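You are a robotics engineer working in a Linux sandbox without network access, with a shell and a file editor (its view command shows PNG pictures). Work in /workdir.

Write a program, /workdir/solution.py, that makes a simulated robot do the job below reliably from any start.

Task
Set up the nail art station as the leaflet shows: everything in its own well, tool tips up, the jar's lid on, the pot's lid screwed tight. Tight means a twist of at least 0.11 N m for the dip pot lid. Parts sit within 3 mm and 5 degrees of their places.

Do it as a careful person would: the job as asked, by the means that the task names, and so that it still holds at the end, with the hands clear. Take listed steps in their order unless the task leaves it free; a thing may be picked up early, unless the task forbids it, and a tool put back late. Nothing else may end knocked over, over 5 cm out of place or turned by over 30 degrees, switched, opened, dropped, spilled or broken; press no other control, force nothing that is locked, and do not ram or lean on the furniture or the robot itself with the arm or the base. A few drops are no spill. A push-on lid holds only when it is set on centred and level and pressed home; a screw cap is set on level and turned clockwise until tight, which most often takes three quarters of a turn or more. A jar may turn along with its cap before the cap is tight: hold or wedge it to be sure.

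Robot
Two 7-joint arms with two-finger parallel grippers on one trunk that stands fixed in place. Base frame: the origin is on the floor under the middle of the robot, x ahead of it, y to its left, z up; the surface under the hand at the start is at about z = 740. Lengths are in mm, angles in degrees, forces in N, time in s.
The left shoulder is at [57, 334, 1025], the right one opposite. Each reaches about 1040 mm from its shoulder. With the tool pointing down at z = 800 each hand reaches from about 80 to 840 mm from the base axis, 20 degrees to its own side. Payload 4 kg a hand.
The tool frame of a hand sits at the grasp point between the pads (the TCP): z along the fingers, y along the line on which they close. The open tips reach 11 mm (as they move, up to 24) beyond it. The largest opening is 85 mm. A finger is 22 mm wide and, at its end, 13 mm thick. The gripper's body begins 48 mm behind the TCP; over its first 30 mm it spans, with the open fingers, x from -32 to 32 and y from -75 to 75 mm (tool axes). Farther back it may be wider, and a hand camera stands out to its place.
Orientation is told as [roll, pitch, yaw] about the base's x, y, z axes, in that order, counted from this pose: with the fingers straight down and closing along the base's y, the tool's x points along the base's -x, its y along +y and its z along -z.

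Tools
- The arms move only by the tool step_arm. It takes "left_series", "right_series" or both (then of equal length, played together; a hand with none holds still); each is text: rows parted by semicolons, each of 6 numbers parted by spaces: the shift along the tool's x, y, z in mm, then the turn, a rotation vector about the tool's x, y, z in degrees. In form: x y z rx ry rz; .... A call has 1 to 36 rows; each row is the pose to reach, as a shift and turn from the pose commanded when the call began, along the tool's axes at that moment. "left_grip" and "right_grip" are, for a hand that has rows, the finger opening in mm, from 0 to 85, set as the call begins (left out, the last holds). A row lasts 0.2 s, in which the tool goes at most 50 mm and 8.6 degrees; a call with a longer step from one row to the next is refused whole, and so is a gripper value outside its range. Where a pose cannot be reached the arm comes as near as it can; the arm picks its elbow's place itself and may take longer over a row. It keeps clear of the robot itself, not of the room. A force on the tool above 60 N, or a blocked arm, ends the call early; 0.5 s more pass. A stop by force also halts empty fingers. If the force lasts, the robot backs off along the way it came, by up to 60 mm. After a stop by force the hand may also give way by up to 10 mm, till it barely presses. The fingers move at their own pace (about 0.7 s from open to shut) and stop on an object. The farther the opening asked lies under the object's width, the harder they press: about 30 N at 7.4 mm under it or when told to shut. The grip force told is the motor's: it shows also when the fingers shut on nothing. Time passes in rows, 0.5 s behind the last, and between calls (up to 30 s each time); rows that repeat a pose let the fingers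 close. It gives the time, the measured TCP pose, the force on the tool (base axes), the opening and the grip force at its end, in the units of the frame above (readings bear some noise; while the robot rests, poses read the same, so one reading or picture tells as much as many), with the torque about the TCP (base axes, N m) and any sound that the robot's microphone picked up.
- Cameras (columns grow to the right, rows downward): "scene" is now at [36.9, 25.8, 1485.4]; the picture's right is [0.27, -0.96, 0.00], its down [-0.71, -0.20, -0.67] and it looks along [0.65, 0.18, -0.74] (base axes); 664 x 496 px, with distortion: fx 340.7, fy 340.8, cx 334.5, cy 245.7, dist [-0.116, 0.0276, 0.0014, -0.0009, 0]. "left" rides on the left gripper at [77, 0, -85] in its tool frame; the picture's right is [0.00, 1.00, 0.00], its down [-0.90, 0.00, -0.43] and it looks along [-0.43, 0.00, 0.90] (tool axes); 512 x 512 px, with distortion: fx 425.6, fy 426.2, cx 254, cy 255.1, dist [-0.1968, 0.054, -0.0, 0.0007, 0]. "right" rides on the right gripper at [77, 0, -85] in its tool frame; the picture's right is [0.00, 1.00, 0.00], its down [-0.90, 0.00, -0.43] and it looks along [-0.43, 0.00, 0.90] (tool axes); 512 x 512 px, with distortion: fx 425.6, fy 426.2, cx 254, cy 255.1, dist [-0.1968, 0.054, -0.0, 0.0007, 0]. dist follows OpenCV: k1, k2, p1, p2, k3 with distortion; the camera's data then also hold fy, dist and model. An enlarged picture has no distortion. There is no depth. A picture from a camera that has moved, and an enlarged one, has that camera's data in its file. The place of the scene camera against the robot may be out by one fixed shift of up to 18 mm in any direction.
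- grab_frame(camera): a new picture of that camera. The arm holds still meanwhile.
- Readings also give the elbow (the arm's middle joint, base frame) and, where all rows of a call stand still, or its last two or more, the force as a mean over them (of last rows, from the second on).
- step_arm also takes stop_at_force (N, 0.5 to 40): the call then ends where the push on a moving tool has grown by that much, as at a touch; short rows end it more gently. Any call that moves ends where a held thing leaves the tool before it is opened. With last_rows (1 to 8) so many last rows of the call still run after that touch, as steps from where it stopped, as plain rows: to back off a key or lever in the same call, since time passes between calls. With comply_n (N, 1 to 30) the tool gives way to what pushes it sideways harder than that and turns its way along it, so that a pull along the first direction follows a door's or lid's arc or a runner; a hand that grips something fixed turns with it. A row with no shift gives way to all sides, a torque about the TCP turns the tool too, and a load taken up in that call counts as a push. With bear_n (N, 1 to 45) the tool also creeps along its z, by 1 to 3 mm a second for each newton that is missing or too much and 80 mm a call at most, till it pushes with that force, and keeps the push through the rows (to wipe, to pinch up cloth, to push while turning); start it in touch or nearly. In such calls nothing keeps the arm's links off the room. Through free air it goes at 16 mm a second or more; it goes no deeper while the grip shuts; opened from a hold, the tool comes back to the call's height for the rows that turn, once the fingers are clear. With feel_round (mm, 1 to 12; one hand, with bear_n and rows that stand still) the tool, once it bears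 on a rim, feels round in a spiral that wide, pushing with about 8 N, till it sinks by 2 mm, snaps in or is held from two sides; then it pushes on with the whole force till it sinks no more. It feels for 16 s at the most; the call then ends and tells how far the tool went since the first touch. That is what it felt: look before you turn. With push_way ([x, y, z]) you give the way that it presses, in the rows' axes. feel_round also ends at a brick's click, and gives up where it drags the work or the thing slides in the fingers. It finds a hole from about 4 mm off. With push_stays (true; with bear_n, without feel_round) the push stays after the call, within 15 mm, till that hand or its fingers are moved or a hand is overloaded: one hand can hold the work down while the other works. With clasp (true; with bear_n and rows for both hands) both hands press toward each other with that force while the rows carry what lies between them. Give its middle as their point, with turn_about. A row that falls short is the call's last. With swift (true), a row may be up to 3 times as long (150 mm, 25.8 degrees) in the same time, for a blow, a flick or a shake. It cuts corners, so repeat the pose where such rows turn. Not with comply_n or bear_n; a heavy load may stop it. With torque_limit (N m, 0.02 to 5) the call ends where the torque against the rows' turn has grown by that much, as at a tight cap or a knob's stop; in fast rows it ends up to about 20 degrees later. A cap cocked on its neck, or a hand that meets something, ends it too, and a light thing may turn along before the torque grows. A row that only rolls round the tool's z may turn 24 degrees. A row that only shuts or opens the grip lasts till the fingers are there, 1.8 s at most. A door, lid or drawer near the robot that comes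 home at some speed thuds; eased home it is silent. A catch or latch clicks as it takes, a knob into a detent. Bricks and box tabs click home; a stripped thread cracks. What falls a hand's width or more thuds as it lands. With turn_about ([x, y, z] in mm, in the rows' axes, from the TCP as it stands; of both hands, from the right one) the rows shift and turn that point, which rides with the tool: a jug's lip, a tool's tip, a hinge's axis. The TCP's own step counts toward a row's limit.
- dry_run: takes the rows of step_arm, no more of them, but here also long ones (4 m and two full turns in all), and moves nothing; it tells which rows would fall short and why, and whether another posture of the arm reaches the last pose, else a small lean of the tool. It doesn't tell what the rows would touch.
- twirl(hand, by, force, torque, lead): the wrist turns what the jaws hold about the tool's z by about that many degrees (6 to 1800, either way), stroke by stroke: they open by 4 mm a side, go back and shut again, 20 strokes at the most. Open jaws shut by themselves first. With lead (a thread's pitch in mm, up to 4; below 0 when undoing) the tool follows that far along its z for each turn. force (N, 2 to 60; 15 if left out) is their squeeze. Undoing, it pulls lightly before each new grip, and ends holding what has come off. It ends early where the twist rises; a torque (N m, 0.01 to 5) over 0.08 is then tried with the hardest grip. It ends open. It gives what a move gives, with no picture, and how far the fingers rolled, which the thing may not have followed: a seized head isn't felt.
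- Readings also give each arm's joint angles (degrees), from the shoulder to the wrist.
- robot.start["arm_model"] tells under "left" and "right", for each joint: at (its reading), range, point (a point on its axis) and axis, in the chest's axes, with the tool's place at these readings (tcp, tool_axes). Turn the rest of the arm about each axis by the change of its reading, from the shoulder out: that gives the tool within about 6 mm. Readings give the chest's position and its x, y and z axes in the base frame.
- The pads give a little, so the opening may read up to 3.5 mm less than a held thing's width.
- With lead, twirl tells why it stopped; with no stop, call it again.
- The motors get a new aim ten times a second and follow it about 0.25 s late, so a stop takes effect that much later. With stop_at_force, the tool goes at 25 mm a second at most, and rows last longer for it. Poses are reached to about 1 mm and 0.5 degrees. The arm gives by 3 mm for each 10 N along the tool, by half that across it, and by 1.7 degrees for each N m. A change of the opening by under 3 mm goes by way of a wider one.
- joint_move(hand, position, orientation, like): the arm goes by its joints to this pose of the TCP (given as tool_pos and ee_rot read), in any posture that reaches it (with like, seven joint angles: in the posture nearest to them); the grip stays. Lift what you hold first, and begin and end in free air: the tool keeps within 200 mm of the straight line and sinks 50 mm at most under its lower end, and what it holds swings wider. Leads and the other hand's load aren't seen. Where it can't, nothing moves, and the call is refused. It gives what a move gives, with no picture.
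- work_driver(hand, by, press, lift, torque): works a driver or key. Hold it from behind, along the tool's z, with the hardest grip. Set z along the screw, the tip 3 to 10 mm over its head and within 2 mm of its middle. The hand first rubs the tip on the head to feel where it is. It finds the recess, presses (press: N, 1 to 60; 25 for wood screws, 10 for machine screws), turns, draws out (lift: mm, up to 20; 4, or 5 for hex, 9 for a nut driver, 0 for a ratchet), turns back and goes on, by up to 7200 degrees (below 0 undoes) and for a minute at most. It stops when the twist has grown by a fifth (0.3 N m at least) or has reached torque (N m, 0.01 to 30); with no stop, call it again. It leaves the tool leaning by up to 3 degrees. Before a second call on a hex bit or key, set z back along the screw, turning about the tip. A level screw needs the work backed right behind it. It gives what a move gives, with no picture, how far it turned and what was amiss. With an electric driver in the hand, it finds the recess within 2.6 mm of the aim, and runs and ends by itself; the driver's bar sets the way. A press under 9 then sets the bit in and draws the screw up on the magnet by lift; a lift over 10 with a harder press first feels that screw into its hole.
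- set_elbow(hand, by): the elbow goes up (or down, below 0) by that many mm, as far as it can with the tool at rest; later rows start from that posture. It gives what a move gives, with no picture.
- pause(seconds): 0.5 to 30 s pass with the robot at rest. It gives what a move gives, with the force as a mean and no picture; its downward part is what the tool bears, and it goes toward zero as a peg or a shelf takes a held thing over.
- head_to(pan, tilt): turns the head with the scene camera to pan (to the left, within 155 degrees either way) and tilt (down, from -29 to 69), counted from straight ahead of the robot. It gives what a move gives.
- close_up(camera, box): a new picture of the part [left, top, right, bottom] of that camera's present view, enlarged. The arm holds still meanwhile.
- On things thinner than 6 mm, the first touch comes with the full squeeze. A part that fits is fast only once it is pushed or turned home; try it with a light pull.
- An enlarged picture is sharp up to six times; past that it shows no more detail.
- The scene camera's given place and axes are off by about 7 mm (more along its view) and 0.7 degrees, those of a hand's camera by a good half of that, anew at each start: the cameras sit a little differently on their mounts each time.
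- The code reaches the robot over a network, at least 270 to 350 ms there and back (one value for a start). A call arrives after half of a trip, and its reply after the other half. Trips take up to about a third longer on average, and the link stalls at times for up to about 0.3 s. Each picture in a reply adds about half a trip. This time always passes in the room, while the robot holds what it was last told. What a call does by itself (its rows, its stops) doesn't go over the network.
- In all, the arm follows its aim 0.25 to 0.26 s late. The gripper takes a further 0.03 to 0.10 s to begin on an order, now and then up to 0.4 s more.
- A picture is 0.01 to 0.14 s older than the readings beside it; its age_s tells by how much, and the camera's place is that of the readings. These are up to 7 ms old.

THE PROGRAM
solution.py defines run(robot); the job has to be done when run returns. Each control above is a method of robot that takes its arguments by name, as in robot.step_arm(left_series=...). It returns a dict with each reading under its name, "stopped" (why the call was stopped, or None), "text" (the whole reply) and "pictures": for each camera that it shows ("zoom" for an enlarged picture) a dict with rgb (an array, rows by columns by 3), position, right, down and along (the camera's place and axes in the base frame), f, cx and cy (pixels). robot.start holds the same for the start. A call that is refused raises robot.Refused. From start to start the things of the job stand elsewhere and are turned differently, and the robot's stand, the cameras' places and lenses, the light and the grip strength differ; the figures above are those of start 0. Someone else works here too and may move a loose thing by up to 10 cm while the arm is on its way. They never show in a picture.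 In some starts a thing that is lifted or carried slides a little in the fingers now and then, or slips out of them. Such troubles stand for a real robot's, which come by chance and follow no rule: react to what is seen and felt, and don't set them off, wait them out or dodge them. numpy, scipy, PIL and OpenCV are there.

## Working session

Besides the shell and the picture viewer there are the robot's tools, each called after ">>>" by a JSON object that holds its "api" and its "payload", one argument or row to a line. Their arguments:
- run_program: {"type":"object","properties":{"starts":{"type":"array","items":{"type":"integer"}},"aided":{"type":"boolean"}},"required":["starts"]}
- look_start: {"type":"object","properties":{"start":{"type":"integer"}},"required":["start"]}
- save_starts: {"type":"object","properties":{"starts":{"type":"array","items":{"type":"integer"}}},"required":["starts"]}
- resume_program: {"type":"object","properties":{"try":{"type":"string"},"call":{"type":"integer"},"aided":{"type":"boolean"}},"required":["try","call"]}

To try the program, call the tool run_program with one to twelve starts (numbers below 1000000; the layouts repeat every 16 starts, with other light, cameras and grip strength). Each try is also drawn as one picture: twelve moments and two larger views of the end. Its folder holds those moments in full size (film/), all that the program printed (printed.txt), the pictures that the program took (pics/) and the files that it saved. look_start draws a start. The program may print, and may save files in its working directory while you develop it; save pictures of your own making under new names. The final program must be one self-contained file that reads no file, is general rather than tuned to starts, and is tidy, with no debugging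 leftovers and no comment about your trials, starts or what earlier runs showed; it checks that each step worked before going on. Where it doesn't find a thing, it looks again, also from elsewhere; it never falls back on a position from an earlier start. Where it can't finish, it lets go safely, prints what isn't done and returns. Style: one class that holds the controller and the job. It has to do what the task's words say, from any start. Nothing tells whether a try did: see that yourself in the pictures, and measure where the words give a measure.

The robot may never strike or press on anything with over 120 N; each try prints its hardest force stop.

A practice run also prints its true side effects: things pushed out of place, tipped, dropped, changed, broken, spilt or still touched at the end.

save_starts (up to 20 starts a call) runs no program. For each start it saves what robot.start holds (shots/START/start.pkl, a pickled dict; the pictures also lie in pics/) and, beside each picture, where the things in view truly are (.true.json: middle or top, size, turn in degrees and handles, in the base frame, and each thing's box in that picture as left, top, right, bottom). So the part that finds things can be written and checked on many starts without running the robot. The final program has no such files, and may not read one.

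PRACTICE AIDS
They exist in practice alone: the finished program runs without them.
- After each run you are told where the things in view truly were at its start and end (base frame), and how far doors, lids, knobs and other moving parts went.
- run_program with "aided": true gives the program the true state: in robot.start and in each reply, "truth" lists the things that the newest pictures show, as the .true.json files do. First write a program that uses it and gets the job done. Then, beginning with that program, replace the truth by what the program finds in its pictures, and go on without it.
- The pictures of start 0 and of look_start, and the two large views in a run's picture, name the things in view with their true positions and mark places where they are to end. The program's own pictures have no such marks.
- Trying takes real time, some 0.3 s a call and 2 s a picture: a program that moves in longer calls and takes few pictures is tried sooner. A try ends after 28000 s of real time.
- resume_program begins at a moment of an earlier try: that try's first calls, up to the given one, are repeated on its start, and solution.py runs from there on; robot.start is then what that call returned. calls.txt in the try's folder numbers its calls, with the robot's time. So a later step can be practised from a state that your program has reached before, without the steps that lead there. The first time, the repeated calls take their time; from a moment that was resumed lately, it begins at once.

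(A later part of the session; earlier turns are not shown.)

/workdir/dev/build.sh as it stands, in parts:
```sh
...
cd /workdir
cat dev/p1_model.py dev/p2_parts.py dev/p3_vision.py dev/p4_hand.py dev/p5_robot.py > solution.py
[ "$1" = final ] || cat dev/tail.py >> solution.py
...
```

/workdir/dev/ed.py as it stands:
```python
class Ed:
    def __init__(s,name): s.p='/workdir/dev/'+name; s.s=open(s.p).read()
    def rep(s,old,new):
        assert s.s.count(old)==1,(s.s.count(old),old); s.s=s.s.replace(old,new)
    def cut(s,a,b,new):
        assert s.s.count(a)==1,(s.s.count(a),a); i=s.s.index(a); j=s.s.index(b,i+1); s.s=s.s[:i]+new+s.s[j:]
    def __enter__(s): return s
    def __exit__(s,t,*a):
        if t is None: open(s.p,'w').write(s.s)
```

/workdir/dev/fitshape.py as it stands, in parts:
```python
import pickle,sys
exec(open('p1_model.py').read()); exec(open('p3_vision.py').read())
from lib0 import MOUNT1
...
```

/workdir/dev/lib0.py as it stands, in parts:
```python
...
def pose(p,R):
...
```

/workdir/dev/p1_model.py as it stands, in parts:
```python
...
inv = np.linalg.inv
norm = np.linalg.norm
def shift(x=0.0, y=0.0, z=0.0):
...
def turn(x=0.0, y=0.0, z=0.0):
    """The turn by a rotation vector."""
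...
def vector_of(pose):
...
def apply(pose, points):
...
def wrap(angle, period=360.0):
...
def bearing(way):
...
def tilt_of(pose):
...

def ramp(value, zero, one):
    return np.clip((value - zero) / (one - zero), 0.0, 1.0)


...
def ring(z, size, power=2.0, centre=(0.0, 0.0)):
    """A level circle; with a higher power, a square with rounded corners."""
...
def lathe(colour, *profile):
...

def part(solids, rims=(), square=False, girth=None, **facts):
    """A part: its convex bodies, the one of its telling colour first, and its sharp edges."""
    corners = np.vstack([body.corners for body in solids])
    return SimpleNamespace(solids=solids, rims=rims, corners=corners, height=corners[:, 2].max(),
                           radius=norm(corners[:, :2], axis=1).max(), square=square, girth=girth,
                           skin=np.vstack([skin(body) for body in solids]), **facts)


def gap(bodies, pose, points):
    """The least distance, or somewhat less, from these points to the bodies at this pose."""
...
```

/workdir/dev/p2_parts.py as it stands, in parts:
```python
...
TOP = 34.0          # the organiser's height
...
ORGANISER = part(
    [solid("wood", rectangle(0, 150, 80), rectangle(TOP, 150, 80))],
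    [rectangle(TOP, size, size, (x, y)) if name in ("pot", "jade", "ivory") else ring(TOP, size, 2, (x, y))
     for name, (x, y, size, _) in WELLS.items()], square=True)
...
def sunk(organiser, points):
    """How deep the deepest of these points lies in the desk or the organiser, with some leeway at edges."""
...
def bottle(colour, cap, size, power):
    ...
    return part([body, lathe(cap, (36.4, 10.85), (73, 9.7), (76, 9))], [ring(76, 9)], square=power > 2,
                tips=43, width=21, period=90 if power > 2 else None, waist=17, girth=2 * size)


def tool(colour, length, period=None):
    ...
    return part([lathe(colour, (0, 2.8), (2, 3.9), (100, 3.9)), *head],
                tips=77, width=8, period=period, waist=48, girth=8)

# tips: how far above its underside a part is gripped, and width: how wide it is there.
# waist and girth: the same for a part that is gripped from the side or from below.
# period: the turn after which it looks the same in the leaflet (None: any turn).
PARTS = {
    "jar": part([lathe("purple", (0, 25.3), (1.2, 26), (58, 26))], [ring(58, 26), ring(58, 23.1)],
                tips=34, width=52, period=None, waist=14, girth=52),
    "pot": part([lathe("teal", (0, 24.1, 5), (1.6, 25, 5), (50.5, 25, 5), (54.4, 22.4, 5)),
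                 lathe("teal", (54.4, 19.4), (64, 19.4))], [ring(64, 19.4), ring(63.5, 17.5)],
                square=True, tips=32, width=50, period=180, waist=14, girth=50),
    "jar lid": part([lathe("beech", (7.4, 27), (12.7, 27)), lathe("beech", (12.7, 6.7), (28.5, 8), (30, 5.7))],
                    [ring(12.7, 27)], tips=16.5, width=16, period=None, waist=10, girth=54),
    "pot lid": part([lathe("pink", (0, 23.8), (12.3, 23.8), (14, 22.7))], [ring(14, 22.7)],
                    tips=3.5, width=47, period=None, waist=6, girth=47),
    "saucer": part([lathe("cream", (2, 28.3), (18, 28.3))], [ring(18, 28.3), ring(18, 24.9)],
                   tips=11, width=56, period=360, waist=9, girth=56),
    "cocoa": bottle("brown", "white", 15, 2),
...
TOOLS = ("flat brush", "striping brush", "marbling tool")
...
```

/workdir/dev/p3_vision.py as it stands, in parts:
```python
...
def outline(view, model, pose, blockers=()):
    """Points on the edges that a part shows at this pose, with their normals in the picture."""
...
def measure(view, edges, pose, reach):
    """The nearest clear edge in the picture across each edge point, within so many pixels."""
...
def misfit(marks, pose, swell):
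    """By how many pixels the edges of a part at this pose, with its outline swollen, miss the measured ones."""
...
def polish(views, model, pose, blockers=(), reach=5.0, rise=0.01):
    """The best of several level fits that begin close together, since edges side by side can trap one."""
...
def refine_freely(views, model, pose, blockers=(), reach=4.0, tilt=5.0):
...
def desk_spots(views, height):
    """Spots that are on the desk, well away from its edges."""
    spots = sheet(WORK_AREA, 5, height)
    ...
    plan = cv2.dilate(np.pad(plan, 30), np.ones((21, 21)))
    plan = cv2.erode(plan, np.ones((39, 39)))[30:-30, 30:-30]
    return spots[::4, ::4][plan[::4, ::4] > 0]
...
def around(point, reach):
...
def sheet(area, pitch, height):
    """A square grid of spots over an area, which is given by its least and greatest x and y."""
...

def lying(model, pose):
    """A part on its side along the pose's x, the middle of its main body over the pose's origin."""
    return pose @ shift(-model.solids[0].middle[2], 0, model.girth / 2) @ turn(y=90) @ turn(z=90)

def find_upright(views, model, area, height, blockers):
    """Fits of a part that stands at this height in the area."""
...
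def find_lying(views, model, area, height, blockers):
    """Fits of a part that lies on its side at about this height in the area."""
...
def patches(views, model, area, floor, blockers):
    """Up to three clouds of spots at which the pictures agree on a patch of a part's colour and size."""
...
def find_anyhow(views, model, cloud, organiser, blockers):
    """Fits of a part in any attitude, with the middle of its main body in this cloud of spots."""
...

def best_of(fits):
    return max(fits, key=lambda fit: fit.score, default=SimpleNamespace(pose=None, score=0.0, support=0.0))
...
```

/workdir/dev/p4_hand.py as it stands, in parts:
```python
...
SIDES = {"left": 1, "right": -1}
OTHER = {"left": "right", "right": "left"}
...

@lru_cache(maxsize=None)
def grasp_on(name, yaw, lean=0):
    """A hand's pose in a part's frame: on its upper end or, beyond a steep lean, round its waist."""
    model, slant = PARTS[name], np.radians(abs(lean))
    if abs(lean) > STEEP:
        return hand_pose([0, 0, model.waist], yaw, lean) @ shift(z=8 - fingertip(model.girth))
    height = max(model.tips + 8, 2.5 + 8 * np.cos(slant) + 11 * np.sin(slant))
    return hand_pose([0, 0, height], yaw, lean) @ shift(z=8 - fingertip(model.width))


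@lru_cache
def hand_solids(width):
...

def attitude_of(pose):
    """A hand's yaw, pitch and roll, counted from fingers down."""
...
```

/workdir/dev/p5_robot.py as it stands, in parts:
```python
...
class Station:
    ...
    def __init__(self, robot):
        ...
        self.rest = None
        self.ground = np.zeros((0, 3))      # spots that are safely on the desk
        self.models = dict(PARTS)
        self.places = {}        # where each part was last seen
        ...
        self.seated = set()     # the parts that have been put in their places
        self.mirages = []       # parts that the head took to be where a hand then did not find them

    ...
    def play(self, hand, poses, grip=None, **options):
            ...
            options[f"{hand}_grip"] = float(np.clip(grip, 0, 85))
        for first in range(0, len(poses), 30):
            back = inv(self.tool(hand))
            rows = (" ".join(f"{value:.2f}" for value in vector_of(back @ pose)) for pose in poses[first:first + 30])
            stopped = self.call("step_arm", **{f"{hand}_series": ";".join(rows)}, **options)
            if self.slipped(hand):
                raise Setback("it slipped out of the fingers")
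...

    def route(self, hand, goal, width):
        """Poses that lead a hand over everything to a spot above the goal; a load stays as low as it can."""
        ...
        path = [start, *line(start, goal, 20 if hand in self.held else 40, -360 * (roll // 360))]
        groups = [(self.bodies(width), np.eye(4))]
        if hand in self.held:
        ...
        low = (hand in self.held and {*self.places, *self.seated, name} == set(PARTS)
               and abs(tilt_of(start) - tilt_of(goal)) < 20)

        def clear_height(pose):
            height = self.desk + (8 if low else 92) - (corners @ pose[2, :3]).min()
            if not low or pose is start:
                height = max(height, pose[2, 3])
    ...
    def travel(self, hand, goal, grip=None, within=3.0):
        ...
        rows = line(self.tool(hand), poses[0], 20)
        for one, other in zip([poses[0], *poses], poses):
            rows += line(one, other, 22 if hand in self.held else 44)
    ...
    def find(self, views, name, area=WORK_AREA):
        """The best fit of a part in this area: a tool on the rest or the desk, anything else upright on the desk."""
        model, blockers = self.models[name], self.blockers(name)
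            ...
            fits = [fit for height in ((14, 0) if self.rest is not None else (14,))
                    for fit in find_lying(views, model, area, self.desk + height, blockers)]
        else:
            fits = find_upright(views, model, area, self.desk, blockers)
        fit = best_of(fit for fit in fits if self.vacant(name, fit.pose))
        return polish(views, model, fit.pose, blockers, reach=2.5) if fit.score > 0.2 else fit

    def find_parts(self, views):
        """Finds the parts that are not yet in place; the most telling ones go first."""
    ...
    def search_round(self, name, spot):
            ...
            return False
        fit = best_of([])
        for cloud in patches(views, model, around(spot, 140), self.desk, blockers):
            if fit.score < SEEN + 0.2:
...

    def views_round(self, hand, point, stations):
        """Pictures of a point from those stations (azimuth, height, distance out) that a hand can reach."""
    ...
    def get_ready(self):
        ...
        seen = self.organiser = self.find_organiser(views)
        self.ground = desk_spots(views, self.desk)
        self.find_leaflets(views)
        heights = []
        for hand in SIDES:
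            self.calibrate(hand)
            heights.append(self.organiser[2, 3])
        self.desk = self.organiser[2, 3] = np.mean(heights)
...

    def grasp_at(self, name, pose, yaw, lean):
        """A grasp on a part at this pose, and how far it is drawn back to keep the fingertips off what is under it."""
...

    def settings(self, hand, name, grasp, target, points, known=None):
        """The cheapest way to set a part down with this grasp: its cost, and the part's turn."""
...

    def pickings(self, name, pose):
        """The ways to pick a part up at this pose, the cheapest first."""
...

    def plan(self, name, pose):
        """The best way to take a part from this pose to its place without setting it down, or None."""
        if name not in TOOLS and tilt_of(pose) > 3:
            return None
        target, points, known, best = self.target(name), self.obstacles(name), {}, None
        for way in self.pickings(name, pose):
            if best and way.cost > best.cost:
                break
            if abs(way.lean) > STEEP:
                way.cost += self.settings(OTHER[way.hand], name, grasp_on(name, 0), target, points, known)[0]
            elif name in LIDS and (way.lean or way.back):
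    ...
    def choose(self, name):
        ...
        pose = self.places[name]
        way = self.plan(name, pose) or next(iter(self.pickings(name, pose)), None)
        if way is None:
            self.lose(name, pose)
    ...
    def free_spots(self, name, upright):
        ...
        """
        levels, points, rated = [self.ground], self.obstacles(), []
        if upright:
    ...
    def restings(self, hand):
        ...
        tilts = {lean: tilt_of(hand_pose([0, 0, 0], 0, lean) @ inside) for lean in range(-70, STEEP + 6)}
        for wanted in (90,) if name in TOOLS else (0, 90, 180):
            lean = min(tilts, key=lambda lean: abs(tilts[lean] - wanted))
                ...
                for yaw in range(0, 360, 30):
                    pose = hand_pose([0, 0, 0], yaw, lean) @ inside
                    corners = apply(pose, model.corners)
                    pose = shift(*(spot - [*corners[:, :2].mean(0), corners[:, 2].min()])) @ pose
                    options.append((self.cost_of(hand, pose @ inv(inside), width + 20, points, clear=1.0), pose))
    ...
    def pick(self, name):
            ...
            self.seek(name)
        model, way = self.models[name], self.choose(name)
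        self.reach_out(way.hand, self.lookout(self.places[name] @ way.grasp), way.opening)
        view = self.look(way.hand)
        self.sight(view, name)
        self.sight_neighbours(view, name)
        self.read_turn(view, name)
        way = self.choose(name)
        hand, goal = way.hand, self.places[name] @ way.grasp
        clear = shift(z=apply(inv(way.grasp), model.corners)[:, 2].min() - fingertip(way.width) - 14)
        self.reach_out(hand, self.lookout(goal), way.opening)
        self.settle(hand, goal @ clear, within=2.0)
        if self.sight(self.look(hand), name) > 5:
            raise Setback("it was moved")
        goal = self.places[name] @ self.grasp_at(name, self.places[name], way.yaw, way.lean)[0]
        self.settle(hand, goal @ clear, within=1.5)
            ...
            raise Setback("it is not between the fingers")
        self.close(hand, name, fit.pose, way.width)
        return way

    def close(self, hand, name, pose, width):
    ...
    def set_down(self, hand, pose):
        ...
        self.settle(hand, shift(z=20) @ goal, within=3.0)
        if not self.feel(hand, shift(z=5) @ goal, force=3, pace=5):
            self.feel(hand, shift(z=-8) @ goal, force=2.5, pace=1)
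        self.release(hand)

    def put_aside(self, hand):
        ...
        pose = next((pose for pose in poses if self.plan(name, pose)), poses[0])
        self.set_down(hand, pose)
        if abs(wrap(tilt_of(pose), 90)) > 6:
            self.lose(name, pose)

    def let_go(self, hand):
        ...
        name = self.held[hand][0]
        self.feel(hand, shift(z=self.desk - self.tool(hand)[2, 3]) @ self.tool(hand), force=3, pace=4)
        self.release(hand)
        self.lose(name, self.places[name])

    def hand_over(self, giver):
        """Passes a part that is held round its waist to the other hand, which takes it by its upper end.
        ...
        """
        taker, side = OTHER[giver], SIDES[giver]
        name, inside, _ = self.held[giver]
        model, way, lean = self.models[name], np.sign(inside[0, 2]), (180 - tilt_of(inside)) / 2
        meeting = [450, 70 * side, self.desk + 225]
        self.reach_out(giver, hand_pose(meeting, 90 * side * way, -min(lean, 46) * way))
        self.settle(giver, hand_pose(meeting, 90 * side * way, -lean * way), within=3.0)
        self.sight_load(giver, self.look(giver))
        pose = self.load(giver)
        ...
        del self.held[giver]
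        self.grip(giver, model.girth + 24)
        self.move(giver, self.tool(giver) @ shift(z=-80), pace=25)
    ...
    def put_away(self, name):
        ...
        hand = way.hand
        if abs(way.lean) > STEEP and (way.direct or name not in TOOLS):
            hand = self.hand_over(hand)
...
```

```bash
cd /workdir/dev; cat > /tmp/e.py <<'E'
exec(open('/workdir/dev/ed.py').read())
with Ed('p3_vision.py') as e:
    e.rep('''"""Spots that are on the desk, well away from its edges."""''','''"""Spots that have the desk's colour all round them."""''')
    e.rep("np.ones((39, 39))","np.ones((31, 31))")
with Ed('p5_robot.py') as e:
    e.rep("""# spots that are safely on the desk
""","""# spots that look like the desk
        self.shelf = np.zeros((0, 3))       # those of them on which a part can safely be set down
""")
    e.rep("""        self.mirages = []  ""","""        self.relayed = set()    # the parts that have been set down on their way
        self.mirages = []  """)
    e.rep("""        self.ground = desk_spots(views, self.desk)

""","""        self.ground = desk_spots(views, self.desk)
        points = self.obstacles()
        sides = ConvexHull(points[points[:, 2] < self.desk + 6, :2]).equations      # between these is desk
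        self.shelf = self.ground[(self.ground[:, :2] @ sides[:, :2].T + sides[:, 2]).max(1) < -20]

""")
    e.rep("levels, points, rated = [self.ground], ","levels, points, rated = [self.shelf], ")
    e.rep("""        if not self.feel(hand, shift(z=5) @ goal, force=3, pace=5):
            self.feel(hand, shift(z=-8) @ goal, force=2.5, pace=1)
        self.release(hand)
""","""        if not (self.feel(hand, shift(z=5) @ goal, force=3, pace=5)
                or self.feel(hand, shift(z=-12) @ goal, force=2.5, pace=1)):
            self.shelf = self.shelf[norm(self.shelf - pose[:3, 3], axis=1) > 80]
            raise Setback("there is nothing under it")
        self.release(hand)
""")
    e.rep("""        self.feel(hand, shift(z=self.desk - self.tool(hand)[2, 3]) @ self.tool(hand), force=3, pace=4)
""","""        drop = apply(self.load(hand), self.models[name].corners)[:, 2].min() - self.desk + 10
        if not self.feel(hand, shift(z=-drop) @ self.tool(hand), force=3, pace=4):
            raise Setback("there is nothing under it")
""")
    e.rep("""        self.set_down(hand, pose)
""","""        self.set_down(hand, pose)
        self.relayed.add(name)
""")
    e.rep("""        way = self.plan(name, pose) or next(iter(self.pickings(name, pose)), None)
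""","""        slack = np.inf if name in self.relayed else 45.0
        way = self.plan(name, pose, slack) or next(iter(self.pickings(name, pose)), None)
""")
    e.rep('''    def plan(self, name, pose):
        """The best way to take a part from this pose to its place without setting it down, or None."""
''','''    def plan(self, name, pose, slack=45.0):
        """The best way to take a part from this pose to its place without setting it down, or None.

        Picking it up that way may cost more than the easiest way by slack.
        """
''')
    e.rep("""        for way in self.pickings(name, pose):
            if best and way.cost > best.cost:
""","""        ways = self.pickings(name, pose)
        for way in [way for way in ways if way.cost < ways[0].cost + slack]:
            if best and way.cost > best.cost:
""")
    e.rep("""                    for fit in find_lying(views, model, area, self.desk + height, blockers)]
""","""                    for fit in find_lying(views, model, area, self.desk + height, blockers)]
            for fit in fits if self.rest is not None else ():
                x, y, z = apply(inv(self.rest) @ fit.pose, model.solids[0].middle)
                fit.score -= 0.1 * ((abs(x) < 45 and abs(y) < 70) != (z > 11))      # it neither floats nor sinks
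""")
E
python /tmp/e.py; cat > t11.py <<'E'
exec(open('/workdir/dev/v.py').read())
import glob
for s in [int(a) for a in sys.argv[1:]] or range(16):
    t={}
    for f in glob.glob(f'/workdir/shots/{s}/pics/*.true.json'): t.update({a['name']:a for a in json.load(open(f))['things']})
    tp=true_poses(t.values()); st=mock(s); st.organiser=tp['organiser']
    miss=[n for n in PARTS if n not in tp]
    st.places=dict((n,tp[n]) for n in PARTS if n in tp)
    r=t.get('brush rest'); st.rest=shift(*r['centre'][:2],740)@turn(z=r['yaw']+90) if r else shift(0,0,0)
    l=t.get('station leaflet')
    if l: st.leaflets=[shift(*l['centre'][:2],740)@turn(z=l['yaw'])@shift(y=-67)]
    g=sheet((250,860,-500,560),20,740).reshape(-1,3); o=apply(inv(st.organiser),g); st.ground=g[(abs(o[:,0])>175)|(abs(o[:,1])>105)]
    points=st.obstacles(); sides=ConvexHull(points[points[:,2]<746,:2]).equations
    st.shelf=st.ground[(st.ground[:,:2]@sides[:,:2].T+sides[:,2]).max(1)<-20]
    out=[]
    for n in PARTS:
        t0=time.time()
        if n in tp:
          try:
            w=st.choose(n); a=attitude_of(st.places[n]@w.grasp).round()
            if w.cost>45 or not w.direct or a[1]: out.append('%s %s %s %.0f'%(n,w.hand[0],a[:2],w.cost))
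            if not w.direct:
                st.held[w.hand]=(n,inv(w.grasp),w.width); del st.places[n]
                for i,p in enumerate(islice(st.restings(w.hand),90)):
                    v=st.plan(n,p)
                    if v: out.append('via %d %s %s %.0f (%.0fs)'%(i,f_(p),v.hand[0],v.cost,time.time()-t0)); break
                else: out.append('NO RELAY')
                st.held={}
          except Setback as e: out.append('%s FAIL %d'%(n,len(st.pickings(n,tp[n]))))
        st.places[n]=st.target(n)
    print(s,miss,bool(l),out,flush=True)
E
(python t11.py 0 2 4 6 8 10 12 14 > /tmp/o1 & python t11.py 1 3 5 7 9 11 13 15 > /tmp/o2; wait); cat /tmp/o1 /tmp/o2
```

```text
0 [] False ['pot l [168.  15.] 44', 'jar lid l [150.  15.] 22', 'via 0 [579.0, -6.4, 766.6]@-135.0 l 29 (3s)', 'pot lid r [-149.    0.] 6', 'via 0 [579.0, -6.4, 774.0]@165.0 l 48 (3s)', 'amber r [-158.   15.] 21']
2 [] False ['saucer r [-147.   15.] 49', 'amber r [-161.   15.] 23']
4 [] False []
6 [] False ['pot lid r [-142.    0.] 6', 'via 0 [538.0, -10.0, 774.0]@150.0 l 48 (4s)', 'cocoa r [-142.   15.] 21']
8 [] False ['jar l [ 39. -30.] 46', 'flat brush l [-175.    0.] 19', 'via 0 [387.9, -7.0, 743.9]@-60.0 r 18 (0s)', 'marbling tool r [-175.   15.] 55']
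10 [] False ['pot r [-81.  15.] 44', 'pot lid r [-157.    0.] 6', 'via 0 [542.7, -34.3, 774.0]@-180.0 l 48 (4s)']
12 [] False ['jar lid r [-149.    0.] 7', 'via 0 [572.2, 0.7, 766.6]@-135.0 l 29 (3s)', 'pot lid r [-148.   30.] 37', 'via 0 [572.2, 0.7, 774.0]@75.0 l 48 (2s)']
14 [] False ['pot l [153.  15.] 44', 'jar lid l [-170.   15.] 22', 'via 0 [638.0, 40.0, 766.6]@105.0 l 29 (2s)', 'pot lid r [-150.    0.] 8', 'via 0 [638.0, 40.0, 774.0]@120.0 l 49 (3s)', 'saucer r [-32.   0.] 53', 'ivory r [168.  15.] 28', 'flat brush l [-178.    0.] 16', 'via 0 [517.0, -77.9, 743.9]@-30.0 r 19 (0s)', 'striping brush l [-178.    0.] 20', 'via 0 [516.1, -77.3, 743.9]@-30.0 r 17 (0s)', 'marbling tool l [-178.    0.] 6', 'via 0 [516.7, -77.7, 743.9]@-30.0 r 29 (0s)']
1 [] True []
3 [] True []
5 [] False []
7 [] False []
9 [] False []
11 [] True []
13 [] False ['jar l [150.  15.] 29', 'jar lid r [-141.   15.] 21', 'via 0 [572.5, -188.3, 766.6]@15.0 r 28 (3s)']
15 [] False ['jar lid l [143.  15.] 21', 'via 0 [540.9, -103.5, 766.6]@15.0 r 29 (3s)']
```

```bash
cd /workdir/dev; cat > /tmp/t.py <<'E'
exec(open('/workdir/dev/v.py').read())
st=mock(0)
for name in ('cocoa',):
  for giver in ('left',):
    for L in (-165,-150,-135,-120,-105,-90,-75,75,90,105,120,135,150,165):
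      out=[]
      for (mx,mz) in ((450,225),(450,140),(520,225),(400,140)):
        inside=inv(grasp_on(name,0,L)); taker,side=OTHER[giver],SIDES[giver]
        way,lean=np.sign(inside[0,2]),(180-tilt_of(inside))/2
        g=hand_pose([mx,70*side,740+mz],90*side*way,-lean*way); pose=g@inside
        across=bearing(np.cross(g[:3,1],pose[:3,2])@pose[:3,:3])
        goal=min((pose@grasp_on(name,across+y) for y in (90,-90)),key=lambda q:strain(st.shoulders[taker],q))
        out.append('%s %s'%(np.round(posture(st.shoulders[giver],g)).astype(int),np.round(posture(st.shoulders[taker],goal)).astype(int)))
      print(L,' | '.join(out))
E
python /tmp/t.py; grep -B7 -m2 'SETBACK.*fell short' ../runs/013_start11/trace.txt | cut -c1-190
```

```text
-165 [396  84  16] [392  82 254] | [409  83   5] [404  82 265] | [466  86  26] [461  81 244] | [361  82 356] [356  83  94]
-150 [395  78  22] [393  74 247] | [400  76  10] [396  74 259] | [465  79  31] [463  75 237] | [351  75   1] [347  75 268]
-135 [398  72  29] [401  66 238] | [395  69  15] [394  66 252] | [468  73  37] [469  68 229] | [345  68   7] [345  66 261]
-120 [405  66  37] [414  60 227] | [393  62  22] [399  58 244] | [473  68  45] [480  62 220] | [343  61  14] [350  58 251]
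-105 [414  60  46] [431  54 215] | [396  55  30] [409  51 232] | [481  64  53] [495  58 208] | [347  54  23] [362  49 240]
-90 [427  56  57] [453  51 200] | [403  49  41] [426  45 218] | [492  60  63] [515  56 196] | [354  47  34] [380  42 224]
-75 [442  53  70] [478  50 185] | [413  44  54] [447  41 201] | [505  58  74] [537  55 183] | [366  41  48] [404  37 205]
75 [442  53 250] [478  50 185] | [413  44 234] [447  41 201] | [505  58 254] [537  55 183] | [366  41 228] [404  37 205]
90 [427  56 237] [453  51 200] | [403  49 221] [426  45 218] | [492  60 243] [515  56 196] | [354  47 214] [380  42 224]
105 [414  60 226] [431  54 215] | [396  55 210] [409  51 232] | [481  64 233] [495  58 208] | [347  54 203] [362  49 240]
120 [405  66 217] [414  60 227] | [393  62 202] [399  58 244] | [473  68 225] [480  62 220] | [343  61 194] [350  58 251]
135 [398  72 209] [401  66 238] | [395  69 195] [394  66 252] | [468  73 217] [469  68 229] | [345  68 187] [345  66 261]
150 [395  78 202] [393  74 247] | [400  76 190] [396  74 259] | [465  79 211] [463  75 237] | [351  75 181] [347  75 268]
165 [396  84 196] [392  82 254] | [409  83 185] [404  82 265] | [466  86 206] [461  81 244] | [361  82 176] [356  83  94]
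   . 127 t332 step l n5  -> [649.7, 157.5, 929.0] [-0.4, -46.8, -89.8] w85.1 F[1.0, 0.1, 0.1] M[0.0, -0.02, 0.01] j[-18, 53, -27, 70, -29, 65, -76] 
127 t332 r639 choose pot left [90.0, 0.2, 0.3] cost=19.80 lean=0 back=0.00 more=20 direct=True
   . 128 t334 step l n25 {'left_grip': 70.0} -> [649.4, 117.8, 919.1] [-0.3, -35.0, -134.0] w70.4 F[-1.0, -0.4, -0.4] M[0.05, -0.04, -0.02] j[6, 77, -22, 5, -10, 117, -64] 
   . 129 t335 step l n19  -> [649.4, 118.1, 919.0] [-0.2, -34.9, -134.5] w70.4 F[0.5, -0.4, -0.9] M[0.02, 0.02, -0.04] j[6, 78, -22, 3, -10, 119, -64] 
   . 130 t336 step l n19  -> [648.3, 117.2, 919.2] [-0.2, -34.9, -135.0] w70.4 F[-0.2, 0.2, -0.7] M[-0.01, 0.01, -0.01] j[6, 77, -22, 3, -10, 119, -63] 
   . 131 t337 step l n19  -> [648.5, 117.4, 919.8] [0.2, -34.5, -135.8] w70.4 F[-0.8, 0.7, -0.2] M[0.0, 0.04, -0.01] j[6, 77, -22, 5, -10, 118, -62] 
   . 132 t338 step l n19  -> [648.5, 117.3, 919.3] [0.2, -34.6, -135.7] w70.4 F[-0.2, 0.4, 0.4] M[0.02, 0.02, -0.01] j[6, 77, -22, 5, -10, 118, -62] 
132 t338 r644 SETBACK pot the arm fell short @settle<travel<reach_out<pick<put_away
132 t338 r645 choose pot left [90.0, 0.2, 0.3] cost=18.48 lean=0 back=0.00 more=20 direct=True
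   . 133 t340 step l n19 {'left_grip': 70.0} -> [647.2, 116.9, 918.5] [0.2, -34.6, -136.2] w70.4 F[0.3, 0.3, -0.3] M[0.01, -0.03, -0.04] j[6, 77, -21, 5, -9, 118, -62] 
   . 134 t341 step l n19  -> [647.4, 116.0, 918.1] [0.6, -34.2, -136.9] w70.4 F[1.3, -0.6, 0.3] M[0.02, -0.06, 0.0] j[6, 76, -21, 7, -9, 117, -61] 
   . 135 t342 step l n19  -> [646.7, 115.9, 919.1] [0.2, -33.8, -137.2] w70.4 F[-0.3, -0.2, 0.3] M[0.03, -0.01, -0.02] j[7, 77, -21, 4, -9, 118, -61] 
   . 136 t343 step l n19  -> [646.3, 116.0, 918.2] [0.1, -33.9, -137.2] w70.4 F[0.2, -0.1, 0.0] M[0.03, -0.05, 0.0] j[7, 77, -21, 4, -9, 118, -61] 
   . 137 t344 step l n19  -> [645.7, 114.8, 917.7] [0.4, -33.8, -138.1] w70.4 F[-0.8, 0.0, 0.3] M[-0.01, 0.01, -0.04] j[7, 77, -21, 4, -9, 119, -61] 
137 t344 r650 SETBACK pot the arm fell short @settle<travel<reach_out<pick<put_away
```

```bash
cd /workdir/dev; cat > /tmp/e.py <<'E'
exec(open('/workdir/dev/ed.py').read())
with Ed('p1_model.py') as e:
    e.rep('''def ramp(''','''def levelled(pose):
    """The nearest pose that is upright, upside down or on its side."""
    axis = pose[:3, 2]
    wanted = axis * ([0, 0, 1] if abs(axis[2]) > 0.7 else [1, 1, 0])
    return pose @ turn(*np.degrees(np.cross(axis, wanted / norm(wanted)) @ pose[:3, :3]))


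def ramp(''')
with Ed('p2_parts.py') as e:
    e.rep('''lathe("beech", (12.7, 6.7), (28.5, 8), (30, 5.7))],
                    [ring(12.7, 27)],''','''lathe("beech", (12.7, 6.7), (28.5, 8), (30, 5.7)),
                     lathe(None, (0, 22), (7.4, 22.8))],
                    [ring(12.7, 27)],''')
with Ed('p4_hand.py') as e:
    e.cut("@lru_cache(maxsize=None)\ndef grasp_on","@lru_cache\ndef hand_solids",'''@lru_cache(maxsize=None)
def grasp_on(name, yaw, lean=0, hold=None):
    """A hand's pose in a part's frame: on its upper end, or across it at a hold (a height and its width)."""
    model, slant = PARTS[name], np.radians(abs(lean))
    if hold:
        return hand_pose([0, 0, hold[0]], yaw, lean) @ shift(z=8 - fingertip(hold[1]))
    height = max(model.tips + 8, 2.5 + 8 * np.cos(slant) + 11 * np.sin(slant))
    return hand_pose([0, 0, height], yaw, lean) @ shift(z=8 - fingertip(model.width))


''')
    e.rep('''def attitude_of(''','''def drawn_in(shoulder, pose):
    """A pose with the fingers down that is near this one, and no harder to reach."""
    spot = min(apply(pose, [[0, 0, 0], [0, 0, -WRIST]]), key=lambda spot: norm((spot - shoulder)[:2]))
    return hand_pose([*spot[:2], pose[2, 3]], attitude_of(pose)[0])


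def attitude_of(''')
with Ed('p2_parts.py') as e:
    e.rep("def part(solids, rims=(), square=False, girth=None, **facts):","def part(solids, rims=(), square=False, mouth=None, **facts):")
    e.rep('''"""A part: its convex bodies, the one of its telling colour first, and its sharp edges."""''','''"""A part: its convex bodies, the one of its telling colour first, and its sharp edges.

    The mouth is one more edge, the inner one of a hollow end.
    """''')
    e.rep("return SimpleNamespace(solids=solids, rims=rims, corners=corners, height=corners[:, 2].max(),","rims = rims if mouth is None else [*rims, mouth]\n    return SimpleNamespace(solids=solids, rims=rims, corners=corners, height=corners[:, 2].max(),")
    e.rep("square=square, girth=girth,","square=square, mouth=mouth,")
    e.rep("period=90 if power > 2 else None, waist=17, girth=2 * size)","period=90 if power > 2 else None, holds=((17, 2 * size), (50, 21), (66, 20)))")
    e.rep("period=period, waist=48, girth=8)","period=period, holds=((48, 8), (12, 8), (30, 8), (66, 8), (88, 8)))")
    e.rep("# waist and girth: the same for a part that is gripped from the side or from below.","# holds: such heights and widths for a grip from the side or from below; the first is its waist.")
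    e.rep("[ring(58, 26), ring(58, 23.1)],\n                tips=34, width=52, period=None, waist=14, girth=52)","[ring(58, 26)], mouth=ring(58, 23.1),\n                tips=34, width=52, period=None, holds=((14, 52), (29, 52), (44, 52)))")
    e.rep("square=True, tips=32, width=50, period=180, waist=14, girth=50),\n","square=True, tips=32, width=50, period=180, holds=((14, 50), (28, 50), (42, 50))),\n")
    e.rep("waist=10, girth=54)","holds=((10, 54), (22, 16)))")
    e.rep("[ring(14, 22.7)],\n                    tips=3.5, width=47, period=None, waist=6, girth=47)","[ring(14, 22.7)],\n                    mouth=ring(0, 21), tips=3.5, width=47, period=None, holds=((6, 47),))")
    e.rep("[ring(18, 28.3), ring(18, 24.9)],\n                   tips=11, width=56, period=360, waist=9, girth=56)","[ring(18, 28.3)], mouth=ring(18, 24.9),\n                   tips=11, width=56, period=360, holds=((9, 56),))")
    e.rep("period=180, waist=14, girth=50)\nTOOLS","period=180, holds=((14, 50),))\nTOOLS")
with Ed('p3_vision.py') as e:
    e.s=e.s.replace("model.girth","girth(model)")
    e.rep('''def lying(model''','''def girth(model):
    return model.holds[0][1]


def lying(model''')
    e.rep('''def best_of(''','''def right_way_up(views, model, fit, blockers):
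    """This fit or the one end over end, whichever has the part's mouth where the pictures show one."""
    if model.mouth is None:
        return fit
    middle, mouth = model.solids[0].middle, SimpleNamespace(**{**vars(model), "rims": [model.mouth]})
    turned = refine_freely(views, model, fit.pose @ shift(*middle) @ turn(x=180) @ shift(*-middle), blockers, reach=2)

    def evidence(fit):
        shown = []
        for view in views:
            edges = outline(view, mouth, fit.pose, blockers)
            marks = measure(view, edges, fit.pose, 2.0)
            shown += list((marks.weight * (abs(misfit(marks, fit.pose, 0)) < 1.2))[edges.owners < 0])
        return (sum(shown) + 8) / (len(shown) + 20)

    chosen = max(fit, turned, key=evidence) if turned.score > fit.score - 0.2 else fit
    return SimpleNamespace(pose=chosen.pose, score=max(fit.score, chosen.score), support=chosen.support)


def best_of(''')
with Ed('p5_robot.py') as e:
    e.cut('''    def route(self''','''        groups = [(self.bodies''','''    def path(self, hand, goal):
        """Poses on the way to a goal that keep the wrist off its stops, with the fingers down in between if need be."""
        start, shoulder, pace = self.tool(hand), self.shoulders[hand], 20 if hand in self.held else 40
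        for first, last in ((start, goal), (drawn_in(shoulder, start), drawn_in(shoulder, goal))):
            head, tail = [start, *line(start, first, pace)], line(last, goal, pace)
            roll = 180 - SIDES[hand] * self.readings[f"{hand}_joint angles"][6]
            for pose in [*head, *between(first, last, 24), *tail]:
                roll += wrap(posture(shoulder, pose)[2] - roll)
            poses = [*head, *line(first, last, pace, -360 * (roll // 360)), *tail]
            stretch, bend, _ = np.max([posture(shoulder, pose) for pose in poses], axis=0)
            if stretch < 722 and bend < 112:
                break
        return poses

    def route(self, hand, goal, width):
        """Poses that lead a hand over everything to a spot above the goal; a load stays as low as it can."""
        path = self.path(hand, goal)
''')
    e.rep("abs(tilt_of(start) - tilt_of(goal)) < 20)","np.ptp([tilt_of(pose) for pose in path]) < 20)")
    e.rep("if not low or pose is start:","if not low or pose is path[0]:")
    e.rep("""        for one, other in zip([poses[0], *poses], poses):""","""        for one, other in zip(poses, poses[1:]):""")
    e.rep("""        for first in range(0, len(poses), 30):
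            back = inv(self.tool(hand))
""","""        for first in range(0, len(poses), 30):
            back = inv(self.tool(hand))
            if first and norm((back @ poses[first - 1])[:3, 3]) > 15:
                raise Setback("the arm fell short")
""")
    # search
    e.cut("""        fit = best_of([])
        for cloud""","""    def views_round""",'''        fit = self.find(views, name, around(spot, 140))
        fit.score += 0.08       # a thing at rest is most often level
        for cloud in patches(views, model, around(spot, 140), self.desk, blockers):
            if fit.score < SEEN + 0.3:
                fits = find_anyhow(views, model, cloud, self.organiser, blockers)
                fit = best_of([fit, *(other for other in fits if self.vacant(name, other.pose))])
        if fit.score < SEEN + 0.08:
            return False
        pose = right_way_up(views, model, fit, blockers).pose
        if tilt_of(pose) < 5:
            pose = polish(views, model, levelled(pose), blockers, reach=3, rise=2).pose
        self.places[name] = pose
        return True

''')
    e.rep('''"""The best fit of a part in this area: a tool on the rest or the desk, anything else upright on the desk."""''','''"""The best fit of a part in this area: a tool on the rest or the desk, anything else upright."""''')
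    e.rep("""            fits = find_upright(views, model, area, self.desk, blockers)
""","""            fits = find_upright(views, model, area, self.desk, blockers)
            if name in self.last_seen:
                fits += [fit for fit in find_upright(views, model, area, self.desk + TOP, blockers)
                         if sunk(self.organiser, fit.pose[None, :3, 3]) > -30]
""")
    # grasps
    e.cut("    def grasp_at(","    def settings(",'''    def drawn_back(self, pose, grasp, width):
        """A grasp on a part at this pose, drawn back to keep the fingertips off what is under it, and by how much."""
        tips = apply(pose @ grasp, np.vstack([pad.corners for pad in self.bodies(width)[:2]]))
        room = min(tips[:, 2].min() - self.desk, gap(ORGANISER.solids, self.organiser, tips))
        back = max(1.5 - room, 0) / abs((pose @ grasp)[2, 2])
        return grasp @ shift(z=-back), back

''')
    e.cut("    def pickings(","    def plan(",'''    def pickings(self, name, pose, anyhow=False):
        """The ways to pick a part up at this pose, the cheapest first; with anyhow, those that only free it."""
        model, points, ways = self.models[name], self.obstacles(name), []
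        if anyhow:
            grips = list(product(range(-135, 136, 15), model.holds))
        else:
            grips = [(lean, model.holds[0] if abs(lean) > STEEP else None) for lean in range(-165, 166, 15)
                     if abs(lean) > STEEP or name not in TOOLS or tilt_of(pose) < 80]
        for yaw, (lean, hold) in product(range(0, 360, 90 if model.square else 15), grips):
            ideal, width = grasp_on(name, yaw, lean, hold), hold[1] if hold else model.width
            slant, roll = 180 - tilt_of(pose @ ideal), abs((pose @ ideal)[2, 1])
            if slant > 52 or roll > (0.72 if model.square or anyhow else 0.14) or (hold and abs(lean) < 45):
                continue
            grasp, back = self.drawn_back(pose, ideal, width)
            goal = pose @ grasp
            for hand in SIDES:
                if back > 6.5 or strain(self.shoulders[hand], self.lookout(goal)) == np.inf:
                    continue
                cost, more = min((self.cost_of(hand, goal, width + more, points, more / 7) + extra, more)
                                 for more, extra in ((20, 0), (8, 30), (5, 60)))
                change = vector_of(inv(self.tool(hand)) @ goal)
                cost += slant * (2 if hold else 1) + back + norm(change[3:]) / 40 + norm(change[:3]) / 150
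                cost += 40 * sum(norm(vector_of(inv(snag) @ goal)) < 12 for snag in self.snags)
                passed = bool(hold) and not anyhow
                if passed:
                    cost += strain(self.shoulders[hand], self.meeting(hand, inv(grasp)))
                if cost < np.inf:
                    ways.append(SimpleNamespace(hand=hand, lean=lean, ideal=ideal, grasp=grasp, back=back, cost=cost,
                                                width=width, opening=width + more, passed=passed, direct=False))
        return sorted(ways, key=lambda way: way.cost)

''')
    e.rep("""            if abs(way.lean) > STEEP:
                way.cost +=""","""            if way.passed:
                way.cost +=""")
    e.rep("""        way = self.plan(name, pose, slack) or next(iter(self.pickings(name, pose)), None)
        if way is None:
            self.lose(name, pose)
            self.mirages.append((name, pose))
            raise Setback("no hand can get hold of it")
        return way
""","""        way = self.plan(name, pose, slack)
        ways = [way] if way else self.pickings(name, pose) or self.pickings(name, pose, anyhow=True)
        if not ways:
            self.lose(name, pose)
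            self.mirages.append((name, pose))
            raise Setback("no hand can get hold of it")
        return ways[0]
""")
    e.rep("""        self.mirages = []  ""","""        self.snags = []         # a hand's poses for grips that came to nothing
        self.mirages = []  """)
    e.rep("""        model, way = self.models[name], self.choose(name)
        self.reach_out(way.hand, self.lookout(self.places[name] @ way.grasp), way.opening)
        view = self.look(way.hand)
        self.sight(view, name)
        self.sight_neighbours(view, name)
        self.read_turn(view, name)
        way = self.choose(name)
        hand, goal = way.hand, self.places[name] @ way.grasp
""","""        model, way = self.models[name], self.choose(name)
        self.snags.append(self.places[name] @ way.grasp)
        self.reach_out(way.hand, self.lookout(self.snags[-1]), way.opening)
        view = self.look(way.hand)
        self.sight(view, name)
        self.sight_neighbours(view, name)
        self.read_turn(view, name)
        self.snags.pop()
        way = self.choose(name)
        hand, goal = way.hand, self.places[name] @ way.grasp
        self.snags.append(goal)
""")
    e.rep("self.grasp_at(name, self.places[name], way.yaw, way.lean)[0]","self.drawn_back(self.places[name], way.ideal, way.width)[0]")
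    e.rep("""        self.close(hand, name, fit.pose, way.width)
""","""        self.close(hand, name, fit.pose, way.width)
        self.snags.pop()
""")
    e.rep("for wanted in (90,) if name in TOOLS else (0, 90, 180):","for wanted in (90,) if name in TOOLS else (0, 90, 180) if model.height > 40 else (0, 180):")
    e.rep("""                    pose = hand_pose([0, 0, 0], yaw, lean) @ inside
""","""                    pose = hand_pose([0, 0, 0], yaw, lean) @ inside
                    pose = levelled(pose) if abs(tilts[lean] - wanted) < 6 else pose
""")
    e.rep("""            raise Setback("there is nothing under it")
        self.release(hand)

    def put_aside""","""            raise Setback("there is nothing under it")
        self.release(hand)

    def put_aside""")
    e.rep("""        self.relayed.add(name)
""","""        self.relayed.add(name)
        self.places[name] = pose
""")
    e.rep('''    def hand_over(self, giver):''','''    def meeting(self, giver, inside, most=90):
        """The pose in which a hand holds a part out to the other; the two lean alike, or this one by so much at most."""
        side, way, lean = SIDES[giver], np.sign(inside[0, 2]), (180 - tilt_of(inside)) / 2
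        return hand_pose([450, 70 * side, self.desk + 225], 90 * side * way, -min(lean, most) * way)

    def hand_over(self, giver):''')
    e.cut("        taker, side = OTHER[giver]","        self.sight_load(giver",'''        name, inside, _ = self.held[giver]
        taker, model = OTHER[giver], self.models[name]
        self.reach_out(giver, self.meeting(giver, inside, most=46))
        self.settle(giver, self.meeting(giver, inside), within=3.0)
''')
    e.rep("self.grip(giver, model.girth + 24)","self.grip(giver, girth(model) + 24)")
    e.rep("if abs(way.lean) > STEEP and (way.direct or name not in TOOLS):","if way.passed and (way.direct or name not in TOOLS):")
E
python /tmp/e.py; grep -n "waist\|girth" p*.py | grep -v "girth(" | cut -c1-140; (python t11.py 0 8 14 > /tmp/o1 & python t11.py 1 2 13 > /tmp/o2; wait); cat /tmp/o1 /tmp/o2
```

```text
p1_model.py:123:def part(solids, rims=(), square=False, girth=None, **facts):
p1_model.py:127:                           radius=norm(corners[:, :2], axis=1).max(), square=square, girth=girth,
p2_parts.py:33:                tips=43, width=21, period=90 if power > 2 else None, waist=17, girth=2 * size)
p2_parts.py:39:                tips=77, width=8, period=period, waist=48, girth=8)
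p2_parts.py:43:# waist and girth: the same for a part that is gripped from the side or from below.
p2_parts.py:47:                tips=34, width=52, period=None, waist=14, girth=52),
p2_parts.py:50:                square=True, tips=32, width=50, period=180, waist=14, girth=50),
p2_parts.py:53:                    [ring(12.7, 27)], tips=16.5, width=16, period=None, waist=10, girth=54),
p2_parts.py:55:                    tips=3.5, width=47, period=None, waist=6, girth=47),
p2_parts.py:57:                   tips=11, width=56, period=360, waist=9, girth=56),
p2_parts.py:68:                  [ring(69, 22.7), *LABELS], square=True, tips=32, width=50, period=180, waist=14, girth=50)
p3_vision.py:371:    return pose @ shift(-model.solids[0].middle[2], 0, model.girth / 2) @ turn(y=90) @ turn(z=90)
p3_vision.py:384:    box = np.array([-1, 1, 0, 0]) * model.solids[0].middle[2] + np.array([0, 0, -1, 1]) * model.girth / 2
p3_vision.py:385:    spots = sheet(area, 2.0, height + model.girth / 2)
p3_vision.py:387:    return [refine_level(views, model, lying(model, pose @ shift(z=-model.girth / 2) @ turn(z=yaw)),
p3_vision.py:396:        like, size = likeness(view, model.solids[0].colour), model.girth * pixels_per_mm(view, spots.mean(0))
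p5_robot.py:498:        pads = self.bodies(model.girth if abs(lean) > STEEP else model.width)[:2]
p5_robot.py:527:            width = model.girth if abs(lean) > STEEP else model.width
p5_robot.py:700:        """Passes a part that is held round its waist to the other hand, which takes it by its upper end.
p5_robot.py:722:        self.grip(giver, model.girth + 24)
0 [] False ['pot l [168.  15.] 44', 'jar lid l [150.  15.] 22', 'via 0 [579.0, -6.4, 774.0]@-135.0 l 18 (3s)', 'pot lid r [-149.    0.] 6', 'via 0 [579.0, -6.4, 774.0]@165.0 l 48 (3s)', 'amber r [-158.   15.] 21']
8 [] False ['jar l [ 39. -30.] 46', 'flat brush l [-175.    0.] 18', 'via 0 [387.9, -7.0, 743.9]@-60.0 r 15 (0s)', 'striping brush r [-175.   15.] 59', 'marbling tool l [-175.    0.] 6', 'via 0 [387.7, -6.7, 743.9]@-60.0 r 25 (0s)']
14 [] False ['pot l [153.  15.] 44', 'jar lid l [-170.   15.] 22', 'via 0 [638.0, 40.0, 774.0]@75.0 l 19 (2s)', 'pot lid r [-150.    0.] 8', 'via 0 [638.0, 40.0, 774.0]@120.0 l 49 (3s)', 'saucer r [-32.   0.] 53', 'ivory r [168.  15.] 28', 'flat brush l [-178.    0.] 19', 'via 0 [517.0, -77.9, 743.9]@-30.0 r 19 (0s)', 'striping brush l [-178.    0.] 21', 'via 0 [516.1, -77.3, 743.9]@-30.0 r 17 (0s)', 'marbling tool l [-178.    0.] 6', 'via 0 [516.7, -77.7, 743.9]@-30.0 r 28 (0s)']
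1 [] True []
2 [] False ['saucer r [-147.   15.] 49', 'amber r [-161.   15.] 23']
13 [] False ['jar l [150.  15.] 29', 'jar lid r [-141.   15.] 21', 'via 0 [572.5, -188.3, 774.0]@45.0 r 18 (2s)']Traceback (most recent call last):
  File "/tmp/e.py", line 36, in <module>
    e.rep("def part(solids, rims=(), square=False, girth=None, **facts):","def part(solids, rims=(), square=False, mouth=None, **facts):")
    ~~~~~^^^^^^^^^^^^^^^^^^^^^^^^^^^^^^^^^^^^^^^^^^^^^^^^^^^^^^^^^^^^^^^^^^^^^^^^^^^^^^^^^^^^^^^^^^^^^^^^^^^^^^^^^^^^^^^^^^^^^^^^^^^^^^^^^
  File "<string>", line 4, in rep
AssertionError: (0, 'def part(solids, rims=(), square=False, girth=None, **facts):')
```

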